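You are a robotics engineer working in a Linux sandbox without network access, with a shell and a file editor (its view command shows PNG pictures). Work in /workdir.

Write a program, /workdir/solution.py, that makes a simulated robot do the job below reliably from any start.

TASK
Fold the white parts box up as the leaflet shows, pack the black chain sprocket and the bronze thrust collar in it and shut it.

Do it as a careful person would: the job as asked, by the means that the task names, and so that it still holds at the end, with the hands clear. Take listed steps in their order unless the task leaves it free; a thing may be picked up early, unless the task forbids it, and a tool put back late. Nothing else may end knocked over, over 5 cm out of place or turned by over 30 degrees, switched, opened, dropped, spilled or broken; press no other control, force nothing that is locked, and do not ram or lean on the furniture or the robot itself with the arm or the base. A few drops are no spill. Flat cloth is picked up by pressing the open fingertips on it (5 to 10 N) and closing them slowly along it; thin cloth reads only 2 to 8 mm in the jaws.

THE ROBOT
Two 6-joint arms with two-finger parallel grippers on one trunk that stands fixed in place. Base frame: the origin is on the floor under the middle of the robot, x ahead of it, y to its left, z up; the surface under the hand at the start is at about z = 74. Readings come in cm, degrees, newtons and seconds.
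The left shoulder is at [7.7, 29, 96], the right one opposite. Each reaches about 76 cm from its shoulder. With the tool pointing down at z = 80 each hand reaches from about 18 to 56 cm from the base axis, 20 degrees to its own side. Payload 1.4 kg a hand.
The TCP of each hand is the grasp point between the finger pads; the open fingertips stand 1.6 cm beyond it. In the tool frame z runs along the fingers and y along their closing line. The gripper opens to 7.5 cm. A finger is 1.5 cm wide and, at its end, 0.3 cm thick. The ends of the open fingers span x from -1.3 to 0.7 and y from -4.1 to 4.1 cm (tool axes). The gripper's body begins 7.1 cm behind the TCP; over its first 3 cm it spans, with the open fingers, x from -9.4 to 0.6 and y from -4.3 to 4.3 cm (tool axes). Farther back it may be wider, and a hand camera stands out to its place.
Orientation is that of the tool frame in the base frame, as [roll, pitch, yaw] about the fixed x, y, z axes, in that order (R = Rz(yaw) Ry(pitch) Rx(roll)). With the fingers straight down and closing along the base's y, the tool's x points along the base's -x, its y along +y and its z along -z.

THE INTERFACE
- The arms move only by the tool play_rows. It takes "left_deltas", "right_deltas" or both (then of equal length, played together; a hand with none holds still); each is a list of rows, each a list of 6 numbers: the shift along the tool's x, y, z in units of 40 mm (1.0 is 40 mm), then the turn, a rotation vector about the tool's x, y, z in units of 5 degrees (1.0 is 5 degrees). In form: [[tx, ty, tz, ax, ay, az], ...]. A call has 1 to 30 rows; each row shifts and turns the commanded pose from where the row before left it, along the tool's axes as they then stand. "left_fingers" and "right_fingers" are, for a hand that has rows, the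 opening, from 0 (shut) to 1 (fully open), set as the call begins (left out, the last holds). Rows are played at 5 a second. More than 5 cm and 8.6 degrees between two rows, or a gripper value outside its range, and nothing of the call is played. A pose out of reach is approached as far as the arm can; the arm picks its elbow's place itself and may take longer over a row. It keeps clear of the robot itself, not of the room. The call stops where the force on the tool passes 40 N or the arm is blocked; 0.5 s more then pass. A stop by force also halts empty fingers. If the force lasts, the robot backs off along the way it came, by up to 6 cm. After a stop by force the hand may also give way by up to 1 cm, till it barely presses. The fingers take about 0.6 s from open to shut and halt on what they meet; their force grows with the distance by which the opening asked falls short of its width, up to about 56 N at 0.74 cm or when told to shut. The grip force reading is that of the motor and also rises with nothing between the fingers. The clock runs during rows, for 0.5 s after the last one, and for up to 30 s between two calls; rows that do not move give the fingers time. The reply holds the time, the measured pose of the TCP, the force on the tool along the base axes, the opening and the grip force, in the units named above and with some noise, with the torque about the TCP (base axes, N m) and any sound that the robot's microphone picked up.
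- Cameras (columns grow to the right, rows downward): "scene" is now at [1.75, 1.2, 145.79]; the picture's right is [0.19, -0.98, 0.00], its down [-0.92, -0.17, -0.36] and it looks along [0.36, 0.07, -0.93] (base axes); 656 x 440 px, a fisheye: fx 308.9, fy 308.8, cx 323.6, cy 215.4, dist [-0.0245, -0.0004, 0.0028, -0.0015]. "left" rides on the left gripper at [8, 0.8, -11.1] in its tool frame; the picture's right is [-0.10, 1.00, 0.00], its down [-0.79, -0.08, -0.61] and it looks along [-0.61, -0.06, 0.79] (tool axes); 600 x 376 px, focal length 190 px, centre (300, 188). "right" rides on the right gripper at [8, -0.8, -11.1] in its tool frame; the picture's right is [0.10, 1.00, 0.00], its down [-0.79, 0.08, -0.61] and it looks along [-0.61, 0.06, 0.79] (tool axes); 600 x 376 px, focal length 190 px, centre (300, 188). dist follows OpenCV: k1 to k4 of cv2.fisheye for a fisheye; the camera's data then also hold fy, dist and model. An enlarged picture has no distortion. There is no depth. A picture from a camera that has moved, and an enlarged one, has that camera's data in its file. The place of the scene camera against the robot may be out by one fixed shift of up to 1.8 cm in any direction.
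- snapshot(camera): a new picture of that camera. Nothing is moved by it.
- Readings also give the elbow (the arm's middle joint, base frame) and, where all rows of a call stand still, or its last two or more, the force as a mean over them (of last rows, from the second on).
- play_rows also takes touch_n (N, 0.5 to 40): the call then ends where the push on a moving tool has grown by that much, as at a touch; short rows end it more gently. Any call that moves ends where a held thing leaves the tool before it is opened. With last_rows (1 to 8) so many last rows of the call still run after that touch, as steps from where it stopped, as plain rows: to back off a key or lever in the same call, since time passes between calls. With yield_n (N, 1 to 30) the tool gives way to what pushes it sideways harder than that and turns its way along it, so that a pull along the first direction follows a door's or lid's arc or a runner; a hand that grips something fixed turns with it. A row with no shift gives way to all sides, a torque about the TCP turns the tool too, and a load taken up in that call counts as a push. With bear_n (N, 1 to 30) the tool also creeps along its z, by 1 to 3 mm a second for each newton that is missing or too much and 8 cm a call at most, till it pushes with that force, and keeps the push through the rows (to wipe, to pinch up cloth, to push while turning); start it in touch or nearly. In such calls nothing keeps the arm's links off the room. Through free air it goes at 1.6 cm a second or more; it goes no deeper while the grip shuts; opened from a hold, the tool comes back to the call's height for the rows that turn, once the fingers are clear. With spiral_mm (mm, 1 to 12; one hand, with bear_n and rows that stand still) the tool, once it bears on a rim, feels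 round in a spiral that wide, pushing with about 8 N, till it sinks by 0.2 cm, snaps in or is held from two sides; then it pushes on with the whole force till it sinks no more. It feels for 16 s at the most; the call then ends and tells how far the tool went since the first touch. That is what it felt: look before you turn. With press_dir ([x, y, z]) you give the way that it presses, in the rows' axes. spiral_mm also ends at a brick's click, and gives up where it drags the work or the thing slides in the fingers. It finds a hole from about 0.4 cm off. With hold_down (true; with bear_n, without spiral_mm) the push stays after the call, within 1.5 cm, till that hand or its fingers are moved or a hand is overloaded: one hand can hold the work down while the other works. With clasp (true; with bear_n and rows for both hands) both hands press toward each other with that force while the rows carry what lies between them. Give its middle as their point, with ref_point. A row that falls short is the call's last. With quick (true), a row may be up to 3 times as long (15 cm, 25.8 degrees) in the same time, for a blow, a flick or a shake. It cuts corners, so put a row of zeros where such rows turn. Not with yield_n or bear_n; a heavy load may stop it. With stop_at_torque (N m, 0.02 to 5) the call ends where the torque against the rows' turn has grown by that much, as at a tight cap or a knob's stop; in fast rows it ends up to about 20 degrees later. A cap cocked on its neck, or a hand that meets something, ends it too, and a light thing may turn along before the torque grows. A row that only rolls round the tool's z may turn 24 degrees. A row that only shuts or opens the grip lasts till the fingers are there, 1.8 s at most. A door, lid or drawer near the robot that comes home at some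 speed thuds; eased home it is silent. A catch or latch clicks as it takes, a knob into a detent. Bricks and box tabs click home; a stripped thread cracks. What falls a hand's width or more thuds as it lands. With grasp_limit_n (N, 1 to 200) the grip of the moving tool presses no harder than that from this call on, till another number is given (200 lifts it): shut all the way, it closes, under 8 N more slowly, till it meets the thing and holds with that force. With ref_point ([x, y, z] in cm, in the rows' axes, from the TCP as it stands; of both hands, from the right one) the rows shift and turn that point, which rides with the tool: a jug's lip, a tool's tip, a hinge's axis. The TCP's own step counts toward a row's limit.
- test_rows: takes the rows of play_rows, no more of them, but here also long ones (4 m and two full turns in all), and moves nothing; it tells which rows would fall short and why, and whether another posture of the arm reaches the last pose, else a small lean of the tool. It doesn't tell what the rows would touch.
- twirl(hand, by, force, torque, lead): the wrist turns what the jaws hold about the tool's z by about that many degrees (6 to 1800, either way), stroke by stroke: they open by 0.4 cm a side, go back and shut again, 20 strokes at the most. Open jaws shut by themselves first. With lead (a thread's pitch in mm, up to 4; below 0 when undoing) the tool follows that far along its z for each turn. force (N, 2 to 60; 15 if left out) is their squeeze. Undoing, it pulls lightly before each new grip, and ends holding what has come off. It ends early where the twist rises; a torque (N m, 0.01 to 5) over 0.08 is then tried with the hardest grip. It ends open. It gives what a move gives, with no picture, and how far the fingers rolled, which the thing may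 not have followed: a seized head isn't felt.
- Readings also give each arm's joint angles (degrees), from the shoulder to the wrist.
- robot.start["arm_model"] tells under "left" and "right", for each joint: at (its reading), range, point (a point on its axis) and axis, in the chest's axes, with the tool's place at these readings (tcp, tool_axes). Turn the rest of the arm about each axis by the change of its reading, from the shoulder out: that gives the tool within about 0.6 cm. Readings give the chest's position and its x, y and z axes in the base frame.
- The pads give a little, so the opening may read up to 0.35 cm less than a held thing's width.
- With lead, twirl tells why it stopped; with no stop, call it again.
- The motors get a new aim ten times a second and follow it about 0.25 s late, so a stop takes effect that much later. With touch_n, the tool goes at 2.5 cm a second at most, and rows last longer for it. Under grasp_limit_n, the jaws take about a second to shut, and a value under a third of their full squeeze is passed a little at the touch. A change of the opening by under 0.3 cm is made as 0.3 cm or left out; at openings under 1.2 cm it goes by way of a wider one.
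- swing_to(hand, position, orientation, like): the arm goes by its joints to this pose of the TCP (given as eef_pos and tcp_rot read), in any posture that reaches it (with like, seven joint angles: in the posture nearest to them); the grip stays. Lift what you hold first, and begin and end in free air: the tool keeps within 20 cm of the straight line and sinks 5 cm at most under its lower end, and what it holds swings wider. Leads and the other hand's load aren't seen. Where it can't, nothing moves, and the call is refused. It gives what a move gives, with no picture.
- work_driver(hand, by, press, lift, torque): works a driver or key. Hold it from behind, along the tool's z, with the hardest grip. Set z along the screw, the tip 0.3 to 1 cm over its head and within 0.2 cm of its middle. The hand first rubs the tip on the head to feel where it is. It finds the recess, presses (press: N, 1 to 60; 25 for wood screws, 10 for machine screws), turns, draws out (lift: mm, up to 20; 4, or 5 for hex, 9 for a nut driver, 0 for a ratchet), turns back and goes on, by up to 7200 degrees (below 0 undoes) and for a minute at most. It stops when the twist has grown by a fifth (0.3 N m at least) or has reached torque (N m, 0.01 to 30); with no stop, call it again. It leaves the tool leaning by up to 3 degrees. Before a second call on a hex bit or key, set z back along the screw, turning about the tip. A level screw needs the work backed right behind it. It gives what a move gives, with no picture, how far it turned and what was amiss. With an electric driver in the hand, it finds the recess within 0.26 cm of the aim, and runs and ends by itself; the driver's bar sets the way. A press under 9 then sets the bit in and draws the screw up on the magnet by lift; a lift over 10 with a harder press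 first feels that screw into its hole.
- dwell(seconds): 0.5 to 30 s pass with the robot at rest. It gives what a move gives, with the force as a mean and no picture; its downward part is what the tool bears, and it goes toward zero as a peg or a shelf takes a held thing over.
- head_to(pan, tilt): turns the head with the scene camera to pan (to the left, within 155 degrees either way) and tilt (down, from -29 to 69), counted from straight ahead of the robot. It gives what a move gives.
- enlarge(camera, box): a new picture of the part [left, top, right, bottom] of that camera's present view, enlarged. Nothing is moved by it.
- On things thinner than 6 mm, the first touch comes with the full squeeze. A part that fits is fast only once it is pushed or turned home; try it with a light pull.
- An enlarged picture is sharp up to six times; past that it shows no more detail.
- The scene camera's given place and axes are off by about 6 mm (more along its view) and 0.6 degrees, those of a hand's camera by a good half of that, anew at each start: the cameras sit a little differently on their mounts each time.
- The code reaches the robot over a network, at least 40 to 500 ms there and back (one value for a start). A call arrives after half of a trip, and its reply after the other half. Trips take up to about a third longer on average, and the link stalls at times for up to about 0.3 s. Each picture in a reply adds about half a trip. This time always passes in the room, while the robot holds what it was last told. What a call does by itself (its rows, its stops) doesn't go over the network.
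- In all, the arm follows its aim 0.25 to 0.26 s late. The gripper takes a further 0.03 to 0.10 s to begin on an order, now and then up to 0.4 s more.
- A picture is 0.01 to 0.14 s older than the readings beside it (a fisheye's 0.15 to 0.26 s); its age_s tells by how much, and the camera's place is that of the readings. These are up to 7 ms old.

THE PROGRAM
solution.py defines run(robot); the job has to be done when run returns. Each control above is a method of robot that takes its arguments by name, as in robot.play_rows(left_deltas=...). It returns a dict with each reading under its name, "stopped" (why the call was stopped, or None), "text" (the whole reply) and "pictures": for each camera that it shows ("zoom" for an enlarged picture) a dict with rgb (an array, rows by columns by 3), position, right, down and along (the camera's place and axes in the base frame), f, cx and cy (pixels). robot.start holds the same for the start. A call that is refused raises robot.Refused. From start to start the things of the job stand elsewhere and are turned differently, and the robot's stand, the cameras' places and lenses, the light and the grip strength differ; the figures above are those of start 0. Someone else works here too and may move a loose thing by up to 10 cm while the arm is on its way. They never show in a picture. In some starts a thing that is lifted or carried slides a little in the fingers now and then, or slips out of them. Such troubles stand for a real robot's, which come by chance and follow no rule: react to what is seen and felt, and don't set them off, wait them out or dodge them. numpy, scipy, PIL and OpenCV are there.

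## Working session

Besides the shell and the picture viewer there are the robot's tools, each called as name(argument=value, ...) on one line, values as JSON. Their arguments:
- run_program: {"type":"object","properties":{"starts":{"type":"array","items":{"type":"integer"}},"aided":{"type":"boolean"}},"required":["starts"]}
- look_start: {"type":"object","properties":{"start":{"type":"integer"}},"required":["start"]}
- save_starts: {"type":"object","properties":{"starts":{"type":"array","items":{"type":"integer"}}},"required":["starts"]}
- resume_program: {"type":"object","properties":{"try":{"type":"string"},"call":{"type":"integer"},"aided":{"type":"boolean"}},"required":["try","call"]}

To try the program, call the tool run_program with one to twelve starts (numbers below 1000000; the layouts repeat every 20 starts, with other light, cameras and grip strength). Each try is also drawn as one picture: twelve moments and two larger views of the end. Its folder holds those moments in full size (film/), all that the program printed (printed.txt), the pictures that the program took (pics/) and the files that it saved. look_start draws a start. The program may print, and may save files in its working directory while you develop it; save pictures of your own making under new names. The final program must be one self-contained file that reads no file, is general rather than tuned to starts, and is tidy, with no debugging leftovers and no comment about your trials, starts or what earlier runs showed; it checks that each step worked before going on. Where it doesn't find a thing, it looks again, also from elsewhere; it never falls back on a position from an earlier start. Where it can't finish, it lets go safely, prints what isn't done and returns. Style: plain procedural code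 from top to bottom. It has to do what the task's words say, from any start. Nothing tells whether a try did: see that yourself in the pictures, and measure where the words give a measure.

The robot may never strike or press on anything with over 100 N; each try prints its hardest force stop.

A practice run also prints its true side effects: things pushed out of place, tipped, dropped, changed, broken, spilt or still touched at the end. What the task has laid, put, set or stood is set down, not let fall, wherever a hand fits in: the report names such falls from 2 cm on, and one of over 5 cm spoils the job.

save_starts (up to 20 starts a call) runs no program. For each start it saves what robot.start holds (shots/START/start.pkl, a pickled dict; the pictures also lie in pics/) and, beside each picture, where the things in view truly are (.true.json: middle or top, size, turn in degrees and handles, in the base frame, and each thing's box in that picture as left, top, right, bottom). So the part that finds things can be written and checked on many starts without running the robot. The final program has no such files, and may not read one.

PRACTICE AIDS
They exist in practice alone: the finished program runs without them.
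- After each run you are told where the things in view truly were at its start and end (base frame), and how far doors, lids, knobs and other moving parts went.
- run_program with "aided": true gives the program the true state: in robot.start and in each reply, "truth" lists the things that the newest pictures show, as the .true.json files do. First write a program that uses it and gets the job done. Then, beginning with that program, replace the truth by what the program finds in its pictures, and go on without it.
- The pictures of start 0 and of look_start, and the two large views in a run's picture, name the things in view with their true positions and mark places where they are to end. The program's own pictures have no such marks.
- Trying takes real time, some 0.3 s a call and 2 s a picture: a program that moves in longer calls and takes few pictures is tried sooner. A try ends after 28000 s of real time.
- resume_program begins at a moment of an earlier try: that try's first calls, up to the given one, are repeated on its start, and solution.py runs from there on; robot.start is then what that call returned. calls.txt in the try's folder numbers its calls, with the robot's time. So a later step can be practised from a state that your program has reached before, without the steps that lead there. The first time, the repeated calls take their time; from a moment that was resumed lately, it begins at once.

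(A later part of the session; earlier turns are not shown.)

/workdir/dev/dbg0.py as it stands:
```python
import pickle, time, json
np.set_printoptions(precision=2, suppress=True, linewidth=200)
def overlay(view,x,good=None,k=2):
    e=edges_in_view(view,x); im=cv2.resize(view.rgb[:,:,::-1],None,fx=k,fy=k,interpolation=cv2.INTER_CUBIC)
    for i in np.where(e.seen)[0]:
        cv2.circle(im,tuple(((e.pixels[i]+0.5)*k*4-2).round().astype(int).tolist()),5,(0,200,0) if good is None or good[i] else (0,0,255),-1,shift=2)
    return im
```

```bash
cd /workdir && wc -l src/*.py dev/*.py && cat b.sh && cat src/a_arm.py src/b_box.py
```

```text
  131 src/a_arm.py
   93 src/b_box.py
  151 src/c_motion.py
  266 src/d_vision.py
  110 src/e_plan.py
  137 src/f_look.py
  133 src/g_fold.py
  139 src/h_two.py
   69 src/k_pack.py
   10 src/m_steps.py
   28 src/n_main.py
   21 dev/col.py
    7 dev/dbg0.py
  109 dev/dbg1.py
   34 dev/k0.py
   82 dev/k1.py
   54 dev/v0.py
   46 dev/x0.py
 1620 total
#!/bin/bash
# dev build: all parts + debugging aids + stdin
cd /workdir; cat src/[a-y]_*.py dev/dbg0.py dev/dbg1.py - > solution.py
"""Folds the white parts box, packs the sprocket and the collar in it and shuts it.

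Lengths are in cm. The box frame has its origin on the table under the middle of the
box's floor, u across the box, v towards the lid and w up.
"""
from types import SimpleNamespace

import cv2
import numpy as np
from scipy.ndimage import map_coordinates
from scipy.spatial.transform import Rotation

TABLE = 74.0
HANDS = ("left", "right")
S = SimpleNamespace()  # the robot, its arms and the estimate of the scene


class Failed(Exception):
    """A step that can't be finished."""


# ---------------------------------------------------------------- arm geometry

JOINTS = [0, 1, 3, 4, 5, 6]  # the real joints among the seven that are read
OPEN = 7.5


def spin(axis, angle):
    """Rotation about x, y or z (0, 1, 2) by an angle or an array of angles."""
    R = np.zeros(np.shape(angle) + (3, 3))
    i, j = (axis + 1) % 3, (axis + 2) % 3
    R[..., axis, axis] = 1
    R[..., i, i] = R[..., j, j] = np.cos(angle)
    R[..., j, i] = np.sin(angle)
    R[..., i, j] = -np.sin(angle)
    return R


def matrix(vector):
    return Rotation.from_rotvec(vector).as_matrix()


def rotvec(R):
    return Rotation.from_matrix(R).as_rotvec()


def norm(vectors):
    return np.linalg.norm(vectors, axis=-1)


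def make_arm(start, hand):
    """Link lengths and joint ranges from the robot's own arm model."""
    model = start["arm_model"][hand]
    point, axis = np.array(model["point"])[JOINTS], np.array(model["axis"])[JOINTS]
    at = np.radians(model["at"])[JOINTS]
    wrist = point[5] + (point[4] - point[5]) @ axis[5] * axis[5]
    fore = point[3] - point[2]
    return SimpleNamespace(
        hand=hand,
        sign=axis[0, 2],
        base=np.r_[point[0, :2], point[1, 2]] + np.round(start["chest position"], 1),
        links=np.array([norm((point[1] - point[0])[:2]), norm(point[2] - point[1]),
                        norm(fore), norm(wrist - point[3])]),
        bend=at[1] + at[2] - np.arctan2(norm(fore[:2]), fore[2]),
        wrist=np.array(model["tool_axes"]) @ (wrist - model["tcp"]),
        limits=np.radians(model["range"])[JOINTS])


def forward(arm, q):
    """The joints' points and axes, the TCP and the tool's axes for joint angles q (..., 6)."""
    q1, q2, q3, q4, q5, q6 = np.moveaxis(q, -1, 0)
    plane = spin(2, arm.sign * q1)
    points = [arm.base + 0 * plane[..., 0]]
    for length, pitch in zip(arm.links, (np.pi / 2, q2, q2 + q3 - arm.bend, q2 + q3 + q4)):
        points.append(points[-1] + length * (plane @ spin(1, pitch))[..., 2])
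    pitched = plane @ spin(1, q2 + q3 + q4)
    R = pitched @ spin(0, arm.sign * (q5 - np.pi / 2)) @ spin(2, arm.sign * q6)
    axes = [arm.sign * plane[..., 2], plane[..., 1], plane[..., 1], plane[..., 1],
            arm.sign * pitched[..., 0], arm.sign * R[..., 2]]
    return np.stack(points + points[-1:], -2), np.stack(axes, -2), points[-1] - R @ arm.wrist, R


def inverse(arm, p, R):
    """Joint angles for TCP poses, without regard to the joints' ranges."""
    shoulder, upper, fore, drop = arm.links
    W = p + R @ arm.wrist - arm.base
    azimuth = np.arctan2(W[..., 1], W[..., 0])
    M = spin(2, -azimuth) @ R
    pitch = np.arctan2(M[..., 0, 2], M[..., 2, 2]) % (2 * np.pi)
    r = norm(W[..., :2]) - shoulder - drop * np.sin(pitch)
    z = W[..., 2] - drop * np.cos(pitch)
    elbow = np.arccos(np.clip((r * r + z * z - upper ** 2 - fore ** 2) / (2 * upper * fore), -1, 1))
    q2 = np.arctan2(r, z) - np.arctan2(fore * np.sin(elbow), upper + fore * np.cos(elbow))
    q3 = elbow + arm.bend
    return np.stack([arm.sign * azimuth, q2, q3, pitch - q2 - q3,
                     np.pi / 2 - arm.sign * np.arcsin(M[..., 1, 2]),
                     arm.sign * np.arctan2(M[..., 1, 0], M[..., 1, 1])], -1)


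def slack(arm, q):
    """How far (degrees) the joints are from their stops and the elbow from being stretched."""
    room = np.minimum(q - arm.limits[:, 0], arm.limits[:, 1] - q).min(-1)
    return np.degrees(np.minimum(room, q[..., 2] - arm.bend - 0.25))


def sag(arm, q):
    """By how much the links hang off the motors' angles under their weight."""
    points, axes, p, R = forward(arm, q)
    tool = p + R @ [-4.4, 0, -10]
    loads = np.stack([tool, points[..., 3, :], tool, tool, tool, tool], -2)
    torque = (np.cross(loads - points, [0, 0, -0.01]) * axes).sum(-1)
    return np.radians([0, 3, 0, 8.5, 6, 0]) * torque


def balls(arm, q, opening):
    """Spheres (x, y, z, radius) that fill out the gripper, the wrist and the arm."""
    finger = [(0.05, 0.12, 1.2, 0.45), (0.1, 0.3, -1, 0.6), (-2, 0.3, -1, 0.6), (-0.2, 0.6, -3.5, 0.9),
              (-2.2, 0.6, -3.5, 0.9), (-4.2, 0.6, -3.5, 0.9), (-0.5, 1.2, -6, 1.2), (-3.2, 1.2, -6, 1.2),
              (-5.8, 1.2, -6, 1.2), (-8.4, 1.2, -6.4, 1.2)]
    tool = [(x, side * (opening / 2 + y), z, r) for x, y, z, r in finger for side in (1, -1)]
    tool += [(x, y, -8.6, 1.5) for x in (-8.2, -5.7, -3.2, -0.7) for y in (-3.4, 0, 3.4)]
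    tool += [(-4.4, 0, z, 3.2) for z in (-11, -14, -17)]
    tool = np.array(tool + [(8.7, 0, -12, 1.8), (1.5, 0, -12.3, 0.6), (4.5, 0, -12.3, 0.6)])
    points, axes, p, R = forward(arm, q)
    shoulder, elbow, knuckle, wrist = np.moveaxis(points[..., 1:5, :], -2, 0)
    centres = [wrist - 2.4 * arm.sign * axes[..., 4, :], (wrist + knuckle) / 2]
    centres += [elbow + (knuckle - elbow) * t for t in np.linspace(0, 1, 7)]
    centres += [shoulder + (elbow - shoulder) * t for t in (0.3, 0.5, 0.7, 0.85)]
    centres = np.concatenate([p[..., None, :] + tool[:, :3] @ np.swapaxes(R, -1, -2),
                              np.stack(centres, -2)], -2)
    return centres, np.r_[tool[:, 3], 3.0, 3.0, [3.5] * 11]


# ---------------------------------------------------------------- the blank

HALF_CARD = 0.15


def mirrored(half):
    return half + [(-u, v) for u, v in reversed(half)]


def make_panels():
    """Each panel: its parent, a point on its crease, the way it lies from there, its outline."""
    panels = {
        "floor": (None, (0, 0), (0, 1), mirrored([(7.65, -7.65), (7.65, 7.65)])),
        "front": ("floor", (0, -7.65), (0, -1), mirrored([(7.82, -13.19), (7.82, -7.65)])),
        "top": ("front", (0, -13.19), (0, -1), mirrored([(7.45, -13.84), (7.45, -13.19)])),
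        "inner": ("top", (0, -13.84), (0, -1), mirrored([(7.1, -19.2), (7.42, -13.84)])),
        "back": ("floor", (0, 7.65), (0, 1), mirrored([(7.66, 7.65), (7.66, 13.14)])),
        "lid": ("back", (0, 13.14), (0, 1), mirrored([(7.25, 13.14), (7.25, 27.49)])),
        "flap": ("lid", (0, 27.49), (0, 1), mirrored([(6.76, 27.49), (5.56, 32.2)]))}
    side = [(7.65, -7.35), (13.17, -7.35), (13.17, 7.35), (7.65, 7.35)]
    ear = [(8.0, 7.35), (12.98, 7.35), (12.98, 11.33), (11.98, 13.35), (8.0, 13.35)]
    wing = [(7.22, 13.84), (8.14, 14.04), (9.23, 14.77), (10.57, 16.43), (11.9, 19.0), (11.9, 25.05),
            (7.22, 26.89)]
    for s in (-1, 1):
        panels["side", s] = ("floor", (s * 7.65, 0), (s, 0), np.array(side)[::s] * (s, 1))
        panels["wing", s] = ("lid", (s * 7.22, 0), (s, 0), np.array(wing)[::s] * (s, 1))
        for t in (-1, 1):
            panels["ear", s, t] = (("side", s), (0, t * 7.35), (0, t), np.array(ear)[::s * t] * (s, t))
    return panels


PANELS = make_panels()
NAMES = list(PANELS)


def lineage(name):
    return [] if name is None else [name] + lineage(PANELS[name][0])


MOVES = np.array([[crease in lineage(name) for crease in NAMES] for name in NAMES])


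def cut_edges(step=0.5):
    """Points along the panels' free edges, their outward normals and their panels."""
    points, normals, owners = [], [], []
    for k, (name, (_, _, _, outline)) in enumerate(PANELS.items()):
        creases = [PANELS[other][1:3] for other in NAMES[1:] if name in (other, PANELS[other][0])]
        for a, b in zip(np.array(outline), np.roll(outline, -1, axis=0)):
            length = norm(b - a)
            if length < 1 or any(max(abs((a - at) @ out), abs((b - at) @ out)) < 0.1 for at, out in creases):
                continue
            count = int(length / step)
            for t in (np.arange(count) + 0.8) / (count + 0.6):
                u, v = a + (b - a) * t
                tab = name == "inner" and v < -19.19 and 2.2 < abs(u) < 6.1
                if not tab or 2.8 < abs(u) < 5.5:
                    points.append([u, v - 0.3 * tab, 0])
                    normals.append([(b - a)[1] / length, (a - b)[0] / length, 0])
                    owners.append(k)
    return np.array(points), np.array(normals), np.array(owners)


EDGE, EDGE_OUT, EDGE_PANEL = cut_edges()

# The estimate: the box's x, y and yaw, its creases' angles, each arm's joint offsets and camera
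# mount, the scene camera's mount, and the play of the joints in the newest picture.
POSE = slice(0, 3)
CREASES = slice(3, 17)
MOUNT = {"left": slice(17, 29), "right": slice(29, 41), "scene": slice(41, 47)}
PLAY = slice(47, 53)
SLOT = {name: 2 + k for k, name in enumerate(NAMES)}


def angle(name):
    return np.degrees(S.x[SLOT[name]])


def panel_frames(x):
    """For each panel, the rotation and shift from the flat blank to the room, and its crease."""
    turns, shifts = [spin(2, x[2])], [np.array([x[0], x[1], TABLE + HALF_CARD])]
    axes, pivots = [np.array([0, 0, 1.0])], [shifts[0]]
    for name in NAMES[1:]:
        parent, at, out, _ = PANELS[name]
        R, t = turns[NAMES.index(parent)], shifts[NAMES.index(parent)]
        at, axis = np.array([*at, 0]), np.array([out[1], -out[0], 0.0])
        fold = spin(int(out[0] != 0), x[SLOT[name]] * axis.sum())
        turns.append(R @ fold)
        shifts.append(t + R @ (at - fold @ at))
        axes.append(R @ axis)
        pivots.append(t + R @ at)
    return np.array(turns), np.array(shifts), np.array(axes), np.array(pivots)
```

```bash
cd /workdir && cat src/c_motion.py src/d_vision.py
```

```text
# ---------------------------------------------------------------- moving the arms

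LAG_UP = np.radians([0.42, 1.12, 0.85, 1.25, 1.1, 0.9])  # how far friction makes the joints trail
LAG_DOWN = np.radians([0.45, 1.45, 1.05, 1.3, 1.1, 1.0])
BACKLASH = np.array([0.42, 0.08, 0.04, 0.03, 0.13, 0.07])  # the links trail by this share of it again
STIFFNESS = np.array([70, 80, 80, 10, 10, 10]) * 100.0  # N cm per radian
DOWN = np.diag([-1.0, 1, -1])
TIP = np.array([0.05, 0, 1.6])  # between the fingertips, in the tool frame


def other(arm):
    return S.arms[HANDS[arm.hand == "left"]]


def read(reply):
    """Takes in the readings of a reply."""
    for hand, arm in S.arms.items():
        R = Rotation.from_euler("xyz", reply[hand + "_tcp_rot"], degrees=True).as_matrix()
        arm.q = inverse(arm, np.array(reply[hand + "_eef_pos"]), R)
        arm.opening, arm.felt = reply[hand + "_opening"], np.array(reply[hand + "_force"])
        if reply["stopped"] or not hasattr(arm, "sent"):
            arm.sent = arm.aim = arm.q
            arm.lag, arm.force = np.zeros(6), np.zeros(3)
    return reply


def to_room(points, R):
    """Poses in the box frame as poses in the room."""
    turn = spin(2, S.x[2])
    return np.array(points, float) @ turn.T + [S.x[0], S.x[1], TABLE], turn @ R


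def to_box(point, R):
    turn = spin(2, S.x[2])
    return (point - [S.x[0], S.x[1], TABLE]) @ turn, turn.T @ R


def aims_for(arm, points, R, at=TIP):
    """The joint readings at which the tool's point `at` truly is at these poses in the room."""
    q = inverse(arm, points - R @ at, R)
    return q - S.x[MOUNT[arm.hand]][:6] - sag(arm, q)


def pose_at(arm, aim, at=TIP):
    _, _, p, R = forward(arm, link_angles(arm, aim, 0, S.x))
    return p + R @ at, R


def where(arm, at=TIP):
    """Where a point of the tool is now, in the box frame."""
    _, _, p, R = forward(arm, link_angles(arm, arm.q, arm.sent - arm.q, S.x))
    return (p + R @ at - [S.x[0], S.x[1], TABLE]) @ spin(2, S.x[2])


def straight(start, poses, speed, turn_speed):
    """A pose for each row along straight lines from start through these poses."""
    points, turns = [], []
    for (p0, R0), (p1, R1) in zip([start] + poses, poses):
        turn = rotvec(R0.T @ R1)
        count = int(max(norm(p1 - p0) / speed, np.degrees(norm(turn)) / turn_speed) * 5) + 1
        shares = np.arange(1, count + 1)[:, None] / count
        points.append(p0 + (p1 - p0) * shares)
        turns.append(R0 @ matrix(turn * shares))
    return np.concatenate(points), np.concatenate(turns)


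def play(arm, aims, opening=None, force=None, at=TIP, **options):
    """Runs the joints through these aims, leading them by their lag and by the force to be given."""
    if slack(arm, np.array(aims)).min() < -2:
        raise Failed(f"a pose is out of the {arm.hand} arm's reach")
    start_force = arm.force
    arm.force = start_force if force is None else spin(2, S.x[2]) @ force
    rows, (_, _, p0, R0) = [], forward(arm, arm.sent)
    for k, aim in enumerate(aims):
        points, axes, p, R = forward(arm, aim)
        push = start_force + (arm.force - start_force) * (k + 1) / len(aims)
        give = np.cross(axes, p + R @ at - points) @ push / STIFFNESS
        arm.lag = np.clip(arm.lag + 12 * (aim - arm.aim), -LAG_DOWN, LAG_UP)
        arm.aim, arm.sent = aim, np.clip(aim + arm.lag * (1 + BACKLASH) + give, *arm.limits.T)
        for p1, R1 in zip(*straight((p0, R0), [forward(arm, arm.sent)[2:]], 24, 42)):
            rows.append(np.r_[(p1 - p0) @ R0 / 4, np.degrees(rotvec(R0.T @ R1)) / 5].tolist())
            p0, R0 = p1, R1
    if opening is not None:
        options[arm.hand + "_fingers"] = float(np.clip(opening / OPEN, 0, 1))
    for k in range(0, len(rows), 30):
        reply = read(S.robot.play_rows(**{arm.hand + "_deltas": rows[k:k + 30]}, **options))
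        if reply["stopped"] or "out of reach" in reply["text"]:
            arm.sent = arm.aim = arm.q
            raise Failed(f"the {arm.hand} hand stopped short: {reply['stopped'] or 'out of reach'}")


def move(arm, poses, at=TIP, speed=8, turn_speed=30, rows=0, **options):
    """Takes the tool's point `at` through poses of the box frame, in at least so many rows."""
    way = straight(pose_at(arm, arm.aim, at), [to_room(*pose) for pose in poses], speed, turn_speed)
    aims = list(aims_for(arm, *way, at))
    play(arm, aims + aims[-1:] * max(1, int(rows) - len(aims)), at=at, **options)


def swing(arm, aim):
    """Goes there by the robot's own means, which also sets the commanded pose anew."""
    _, _, p, R = forward(arm, aim)
    read(S.robot.swing_to(hand=arm.hand, position=p.tolist(), like=np.insert(np.degrees(aim), 2, 0).tolist(),
                          orientation=Rotation.from_matrix(R).as_euler("xyz", degrees=True).tolist()))
    arm.sent, arm.aim, arm.force = aim, arm.q, np.zeros(3)
    arm.lag = np.clip(aim - arm.q, -LAG_DOWN, LAG_UP)


def glide(arm, aim, **options):
    """Goes there through free air, all joints turning evenly."""
    distance = norm(forward(arm, aim)[2] - forward(arm, arm.aim)[2])
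    count = int(max(distance / 4, np.degrees(abs(aim - arm.aim).max()) / 7)) + 1
    play(arm, list(np.linspace(arm.aim, aim, count + 1)[1:]) + [aim], force=np.zeros(3), **options)


def pointing(heading, lean=0, towards=0):
    """The tool pointing down, its camera towards heading, its top leaning that way (degrees)."""
    axis = spin(2, np.radians(towards))[:, 1]
    return matrix(axis * np.radians(lean)) @ spin(2, np.radians(heading + 180)) @ DOWN


def rise(arm, height):
    """Lifts the fingertips straight up to that height over the table, if they are lower."""
    point, R = pose_at(arm, arm.aim)
    if point[2] < TABLE + height - 0.5:
        way = straight((point, R), [(np.r_[point[:2], TABLE + height], R)], 12, 30)
        play(arm, list(aims_for(arm, *way)), force=np.zeros(3))


def parked(arm, wrist):
    """The joints with the hand out of the way at its own side, the last one at this angle."""
    return np.r_[inverse(arm, np.array([27, -38 * arm.sign, 99.0]), DOWN)[:5], wrist]


def park(arm):
    if norm(parked(arm, arm.aim[5]) - arm.aim) > 0.1:
        rise(arm, S.safe_height)
        glide(arm, parked(arm, arm.aim[5]))


def travel(arm, point, R, opening, alone=True):
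    """Takes a hand over the box's walls to a pose above them."""
    goal = aims_for(arm, *to_room(point, R))
    if alone:
        park(other(arm))
    elif abs(goal[5] - arm.aim[5]) > 0.5:
        glide(arm, parked(arm, goal[5]))
    if norm(pose_at(arm, goal)[0] - pose_at(arm, arm.aim)[0]) > 7 or norm(goal - arm.aim) > 0.5:
        rise(arm, S.safe_height)
    glide(arm, goal, opening=opening)


# ---------------------------------------------------------------- seeing the box

def make_view(name, picture):
    """A picture, its camera's data and the state of the arms as it was taken."""
    return SimpleNamespace(
        name=name, rgb=picture["rgb"], dist=picture.get("dist"),
        white=cv2.GaussianBlur(picture["rgb"].min(2).astype(np.float32), (0, 0), 0.6),
        f=np.array([picture["f"], picture.get("fy", picture["f"])]),
        centre=np.array([picture["cx"], picture["cy"]]) - 0.5,
        p=np.array(picture["position"], float),
        R=Rotation.from_matrix(np.array([picture[k] for k in ("right", "down", "along")]).T).as_matrix(),
        arms={arm.hand: (arm.q, arm.sent - arm.q, arm.opening) for arm in S.arms.values()})


def link_angles(arm, q, pull, x):
    """Where the links truly are when the motors read q and are pulled that far further."""
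    return q + x[MOUNT[arm.hand]][:6] + sag(arm, q) - BACKLASH * np.clip(pull, -0.03, 0.03)


def turning(axes, pivots):
    """Twists (turn, then shift of the origin) of rotations about these lines."""
    return np.c_[axes, np.cross(pivots, axes)]


def shifting(axes):
    return np.c_[0 * axes, axes]


def camera_pose(view, x):
    """The camera's true place and axes, and how each entry of the estimate would move it."""
    twists, mount = np.zeros((len(x), 6)), x[MOUNT[view.name]][-6:]
    if view.name == "scene":
        eye, axes, frame = view.p + mount[:3], matrix(mount[3:]) @ view.R, np.eye(3)
        twists[PLAY] = np.r_[shifting(frame) * 5, turning(frame, eye) * 0.05]
    else:
        arm, (q, pull, _) = S.arms[view.name], view.arms[view.name]
        _, _, p, R = forward(arm, q)
        points, joint_axes, tcp, frame = forward(arm, link_angles(arm, q, pull, x) + x[PLAY])
        eye = tcp + frame @ ((view.p - p) @ R + mount[:3])
        axes = frame @ matrix(mount[3:]) @ R.T @ view.R
        twists[PLAY] = twists[MOUNT[view.name]][:6] = turning(joint_axes, points)
    twists[MOUNT[view.name]][-6:] = np.r_[shifting(frame.T), turning(frame.T, eye)]
    return eye, axes, twists


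def project(view, eye, axes, points):
    x, y, z = np.moveaxis((points - eye) @ axes, -1, 0)
    if view.dist is None:
        scale = 1 / np.maximum(z, 0.1)
    else:
        r = np.maximum(np.hypot(x, y), 1e-9)
        t = np.arctan2(r, z)
        scale = t * np.polyval([*view.dist[::-1], 1], t * t) / r
    return np.stack([x * scale, y * scale], -1) * view.f + view.centre


def sample(image, pixels):
    return map_coordinates(image, [pixels[..., 1], pixels[..., 0]], order=1, mode="nearest")


def in_plain_view(view, x, eye, points, pixels):
    """Which points lie in the picture and are hidden by neither arm."""
    height, width = view.white.shape
    free = np.all((pixels > 4) & (pixels < [width - 5, height - 5]), -1) & ~behind_fingers(view, pixels)
    rays = (points - eye) / norm(points - eye)[..., None]
    for hand, (q, pull, opening) in view.arms.items():
        if hand != view.name:
            centres, radii = balls(S.arms[hand], link_angles(S.arms[hand], q, pull, x), opening)
            along = np.clip(rays @ (centres - eye).T, 0, norm(points - eye)[..., None])
            free &= np.all(norm(centres - eye) ** 2 - along ** 2 > (radii + 0.8) ** 2, -1)
    return free


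def behind_fingers(view, pixels):
    """Which pixels of a hand's camera its own gripper may fill."""
    rows, across = pixels[..., 1], abs(pixels[..., 0] - 300)
    if view.name == "scene":
        return np.zeros(rows.shape, bool)
    half_width = np.interp(rows, [150, 200, 240, 275, 376], [12, 38, 70, 125, 135])
    opening = view.arms[view.name][2]
    between = (rows < 238) & (across < 6.3 * opening - 8)
    return (rows > 150) & (across < half_width + 9 * opening) & ~between


def panels_on_rays(frames, eye, points, owners, margin):
    """Whether another panel lies before, or behind, each point as seen from the eye."""
    before, behind = np.zeros((2, len(points)), bool)
    for k, (R, t) in enumerate(zip(*frames[:2])):
        start, rays = (eye - t) @ R, (points - eye) @ R
        reach = -start[2] / np.where(abs(rays[:, 2]) < 1e-6, 1e-6, rays[:, 2])
        outline = np.array(PANELS[NAMES[k]][3])
        sides = np.roll(outline, -1, axis=0) - outline
        outward = sides[:, ::-1] * [1, -1] / norm(sides)[:, None]
        beyond = (start + rays * reach[:, None])[:, :2] @ outward.T - (outline * outward).sum(1)
        hit = (beyond.max(1) < margin) & (owners != k) & (reach > 0)
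        before |= hit & (reach < 1)
        behind |= hit & (reach >= 1)
    return before, behind


def edges_in_view(view, x, doubtful=()):
    """The rims of the white faces that should stand out, but for those that doubtful creases move."""
    frames, (eye, axes, twists) = panel_frames(x), camera_pose(view, x)
    R = frames[0][EDGE_PANEL]
    points = np.einsum("nij,nj->ni", R, EDGE) + frames[1][EDGE_PANEL]
    outward = np.einsum("nij,nj->ni", R, EDGE_OUT)
    distance = norm(eye - points)
    to_eye = (eye - points) / distance[:, None]
    facing = (to_eye * R[:, :, 2]).sum(1)
    face = R[:, :, 2] * np.sign(facing)[:, None]
    points = points + HALF_CARD * face
    pixels = project(view, eye, axes, points)
    slopes = np.stack([project(view, eye, axes, points + 0.01 * e) - pixels for e in np.eye(3)], -1) * 100
    along = np.einsum("nij,nj->ni", slopes, np.cross(face, outward))
    across = along[:, ::-1] * [1, -1] / (norm(along)[:, None] + 1e-9)
    across *= np.sign(np.einsum("ni,nij,nj->n", across, slopes, outward))[:, None]
    gradient = np.einsum("ni,nij->nj", across, slopes)
    cut_width = -2 * HALF_CARD * (gradient * face).sum(1)
    outside = points + 2.5 * gradient / (norm(gradient)[:, None] ** 2 + 1e-9)
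    hidden = panels_on_rays(frames, eye, points, EDGE_PANEL, 0.15)[0]
    covered, backed = panels_on_rays(frames, eye, outside, EDGE_PANEL, 0.15)
    on_table = eye[0] + to_eye[:, 0] * (eye[2] - TABLE) / -np.maximum(to_eye[:, 2], 0.01) > S.table_edge + 0.5
    clear = (abs(facing) > 0.15) & ~hidden & ~covered & ~MOVES[:, [NAMES.index(n) for n in doubtful]].any(1)[EDGE_PANEL]
    outline = clear & ~backed & on_table
    seen = (outline | clear & backed & (cut_width > 1.2)) & ((points - eye) @ axes[:, 2] > 2)
    seen &= in_plain_view(view, x, eye, points, pixels)
    box = np.zeros_like(twists)
    box[:2], box[2:17] = shifting(np.eye(3)[:2]), turning(*frames[2:])
    wrench = np.c_[np.cross(points, gradient), gradient]
    jacobian = wrench @ (box - twists).T
    jacobian[:, CREASES] *= MOVES[EDGE_PANEL, 1:]
    return SimpleNamespace(seen=seen, outline=outline, points=points, outward=outward, pixels=pixels,
                           across=across, jacobian=jacobian)


def find_steps(view, pixels, across, reach):
    """The offset and height of the best step from white to dark within reach of each pixel."""
    half = max(2, int(reach / 2))
    offsets = np.arange(-2 * reach - half, 2 * reach + half + 1) * 0.5
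    profiles = sample(view.white, pixels[:, None] + across[:, None] * offsets[:, None])
    kernel = np.r_[np.ones(half), 0, -np.ones(half)] / half
    steps = np.lib.stride_tricks.sliding_window_view(profiles, len(kernel), axis=1) @ kernel
    offsets = offsets[half:-half]
    best = np.clip((steps * (1 - 0.3 * (offsets / reach) ** 2)).argmax(1), 1, len(offsets) - 2)
    low, peak, high = (steps[np.arange(len(best)), best + k] for k in (-1, 0, 1))
    return offsets[best] + np.clip(0.25 * (low - high) / np.minimum(low - 2 * peak + high, -1e-6), -0.5, 0.5), peak


def fit(view, x, prior, covariance, reaches, doubtful=()):
    """Moves the estimate x until the edges lie on the picture's. Also tells which of them do."""
    trust = np.linalg.inv(covariance)
    for reach in reaches:
        edges = edges_in_view(view, x, doubtful)
        offset, height = find_steps(view, edges.pixels, edges.across, reach)
        found = edges.seen & (height > 8)
        J, change = edges.jacobian, np.zeros(len(x))
        for scale in np.maximum(0.5, reach * 0.5 * 0.7 ** np.arange(5)):
            weight = 0.15 * found / (1 + ((offset - J @ change) / scale) ** 2) ** 2 / scale ** 2
            information = (J.T * weight) @ J + trust
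            change = np.linalg.solve(information, (J.T * weight) @ offset + trust @ (prior - x))
        x = x + change
    return x, np.linalg.inv(information), edges.seen, found & (abs(offset - J @ change) < 1)


def start_estimate(x, y, yaw):
    hand = np.r_[np.radians([2, 2, 2, 2.5, 2.5, 2.5]), 0.35, 0.3, 0.4, np.radians([0.4] * 3)]
    S.x = np.r_[x, y, yaw, np.zeros(50)]
    S.cov = np.diag(np.r_[2, 2, 0.05, [0.002] * 14, hand, hand, [1.2] * 3, [0.012] * 3, [1] * 6] ** 2)


def loosen(slots, spread):
    """Makes the estimate that much less sure of these entries."""
    S.cov[slots, slots] += np.diag(np.broadcast_to(np.square(spread), np.shape(S.x[slots])))


def fingertip_pixel(view, expected):
    """The apex of the dark finger that points up the picture near this pixel, or None."""
    corner = np.round(expected).astype(int) - 16
    patch = view.rgb[corner[1]:corner[1] + 36, corner[0]:corner[0] + 33, 0].astype(np.float32)
    patch = cv2.GaussianBlur(cv2.resize(patch, None, fx=4, fy=4, interpolation=cv2.INTER_CUBIC), (0, 0), 2)
    finger, ground = np.percentile(patch[-8:], 10), np.median(patch)
    labels = cv2.connectedComponents((patch < (finger + ground) / 2).astype(np.uint8))[1]
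    rows, columns = np.nonzero(labels == labels[-1, patch[-1].argmin()])
    if ground < 1.6 * finger or rows.min() < 4 or np.sum(rows == rows.min() + 12) > 28:
        return None
    return corner + (np.array([columns[rows < rows.min() + 5].mean(), rows.min() - 0.5]) - 1.5) / 4


def fit_fingertips(view):
    """Places a hand's camera against its own fingertips."""
    arm, slots = S.arms[view.name], np.r_[MOUNT[view.name]][6:]
    _, _, p, R = forward(arm, link_angles(arm, *view.arms[arm.hand][:2], S.x) + S.x[PLAY])
    for side in (-1, 1):
        tip = p + R @ (APEX * [1, side, 1] + [0, side * arm.opening / 2, 0])
        expected, *moved = [project(view, *camera_pose(view, x)[:2], tip)
                            for x in [S.x, *(S.x + 1e-4 * np.eye(len(S.x))[slots])]]
        found = fingertip_pixel(view, expected)
        if found is not None:
            J = np.zeros((2, len(S.x)))
            J[:, slots] = (moved - expected).T / 1e-4
            gain = S.cov @ J.T @ np.linalg.inv(J @ S.cov @ J.T + 0.4 ** 2 * np.eye(2))
            S.x, S.cov = S.x + gain @ (found - expected), S.cov - gain @ J @ S.cov


APEX = np.array([0.6, 0.15, 1.6])


def search_pose(view, x, shift, turn, step, doubtful=()):
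    """Tries the box in all places this near to x; gives the one where its outline shows best."""
    edges, (eye, axes, _) = edges_in_view(view, x, doubtful), camera_pose(view, x)
    rim, outward = edges.points[edges.outline][::2] - [*x[:2], 0], edges.outward[edges.outline][::2]
    rows, columns = np.indices(view.white.shape)
    light = np.pad(np.log(view.white + 5), 1, constant_values=np.nan)
    light[1:-1, 1:-1][behind_fingers(view, np.stack([columns, rows], -1))] = np.nan
    steps = np.arange(-(shift // step), shift // step + 1) * step
    places = np.stack(np.meshgrid(steps, steps, [0]), -1).reshape(-1, 1, 3)
    best, pose = -np.inf, x[POSE]
    for yaw in np.arange(-(turn // (3 * step)), turn // (3 * step) + 1) * 3 * step:
        sides = []
        for side in (-0.8, 0.8):
            points = (rim + side * step * outward) @ spin(2, np.radians(yaw)).T + places + [*x[:2], 0]
            pixels = np.clip(project(view, eye, axes, points) + 1.5, 0, np.array(light.shape[::-1]) - 1).astype(int)
            sides.append(light[pixels[..., 1], pixels[..., 0]])
        score = np.nansum(np.clip(sides[0] - sides[1], -0.2, 0.4) - 0.1, 1) - 0.05 * norm(places[:, 0])
        if score.max() - 0.01 * abs(yaw) > best:
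            best, pose = score.max() - 0.01 * abs(yaw), x[POSE] + places[score.argmax(), 0] + [0, 0, np.radians(yaw)]
    return np.r_[pose, x[3:]]


def search_angle(view, x, name, low, high):
    """Tries a crease at all angles in this range; gives the one where the edges show best."""
    trials, scores = np.tile(x, (int((high - low) / 3) + 1, 1)), []
    trials[:, SLOT[name]] = np.radians(np.linspace(low, high, len(trials)))
    for trial in trials:
        edges = edges_in_view(view, trial)
        offset, height = find_steps(view, edges.pixels, edges.across, 3)
        scores.append(np.sum((np.clip(height / 12, 0, 1) * np.exp(-(offset / 2.5) ** 2) - 0.4)[edges.seen]))
    return trials[np.argmax(scores - 1.5 * abs(trials - x).sum(1))]


def forget(slots, spread):
    S.cov[slots] = S.cov[:, slots] = 0
    loosen(slots, spread)


def see(view, creases, roughly=False):
    """Updates the estimate from a picture; creases gives ranges for those whose angles are in doubt."""
    S.x[PLAY] = 0
    forget(PLAY, np.radians([0.1, 0.1, 0.1, 0.25, 0.25, 0.25]))
    x, prior = S.x.copy(), S.x.copy()
    if roughly:
        x = fit(view, search_pose(view, x, 6, 9, 0.75), prior, S.cov, (16, 12))[0]
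    elif S.cov[0, 0] > 0.5:
        x = search_pose(view, x, min(5, 2 * S.cov[0, 0] ** 0.5), 100 * S.cov[2, 2] ** 0.5, 0.5, creases)
    x = fit(view, x, prior, S.cov, (9, 5, 3), creases)[0]
    for name, (low, high) in creases.items():
        x = search_angle(view, x, name, low, high)
        prior[SLOT[name]] = x[SLOT[name]]
        forget(slice(SLOT[name], SLOT[name] + 1), 0.1)
    x, cov, seen, good = fit(view, x, prior, S.cov, (4, 3, 2))
    if good.sum() < max(20, 0.72 * seen.sum()):
        return False
    S.x, S.cov, S.good, S.share = x, cov, good, good.sum() / seen.sum()
    return True
```

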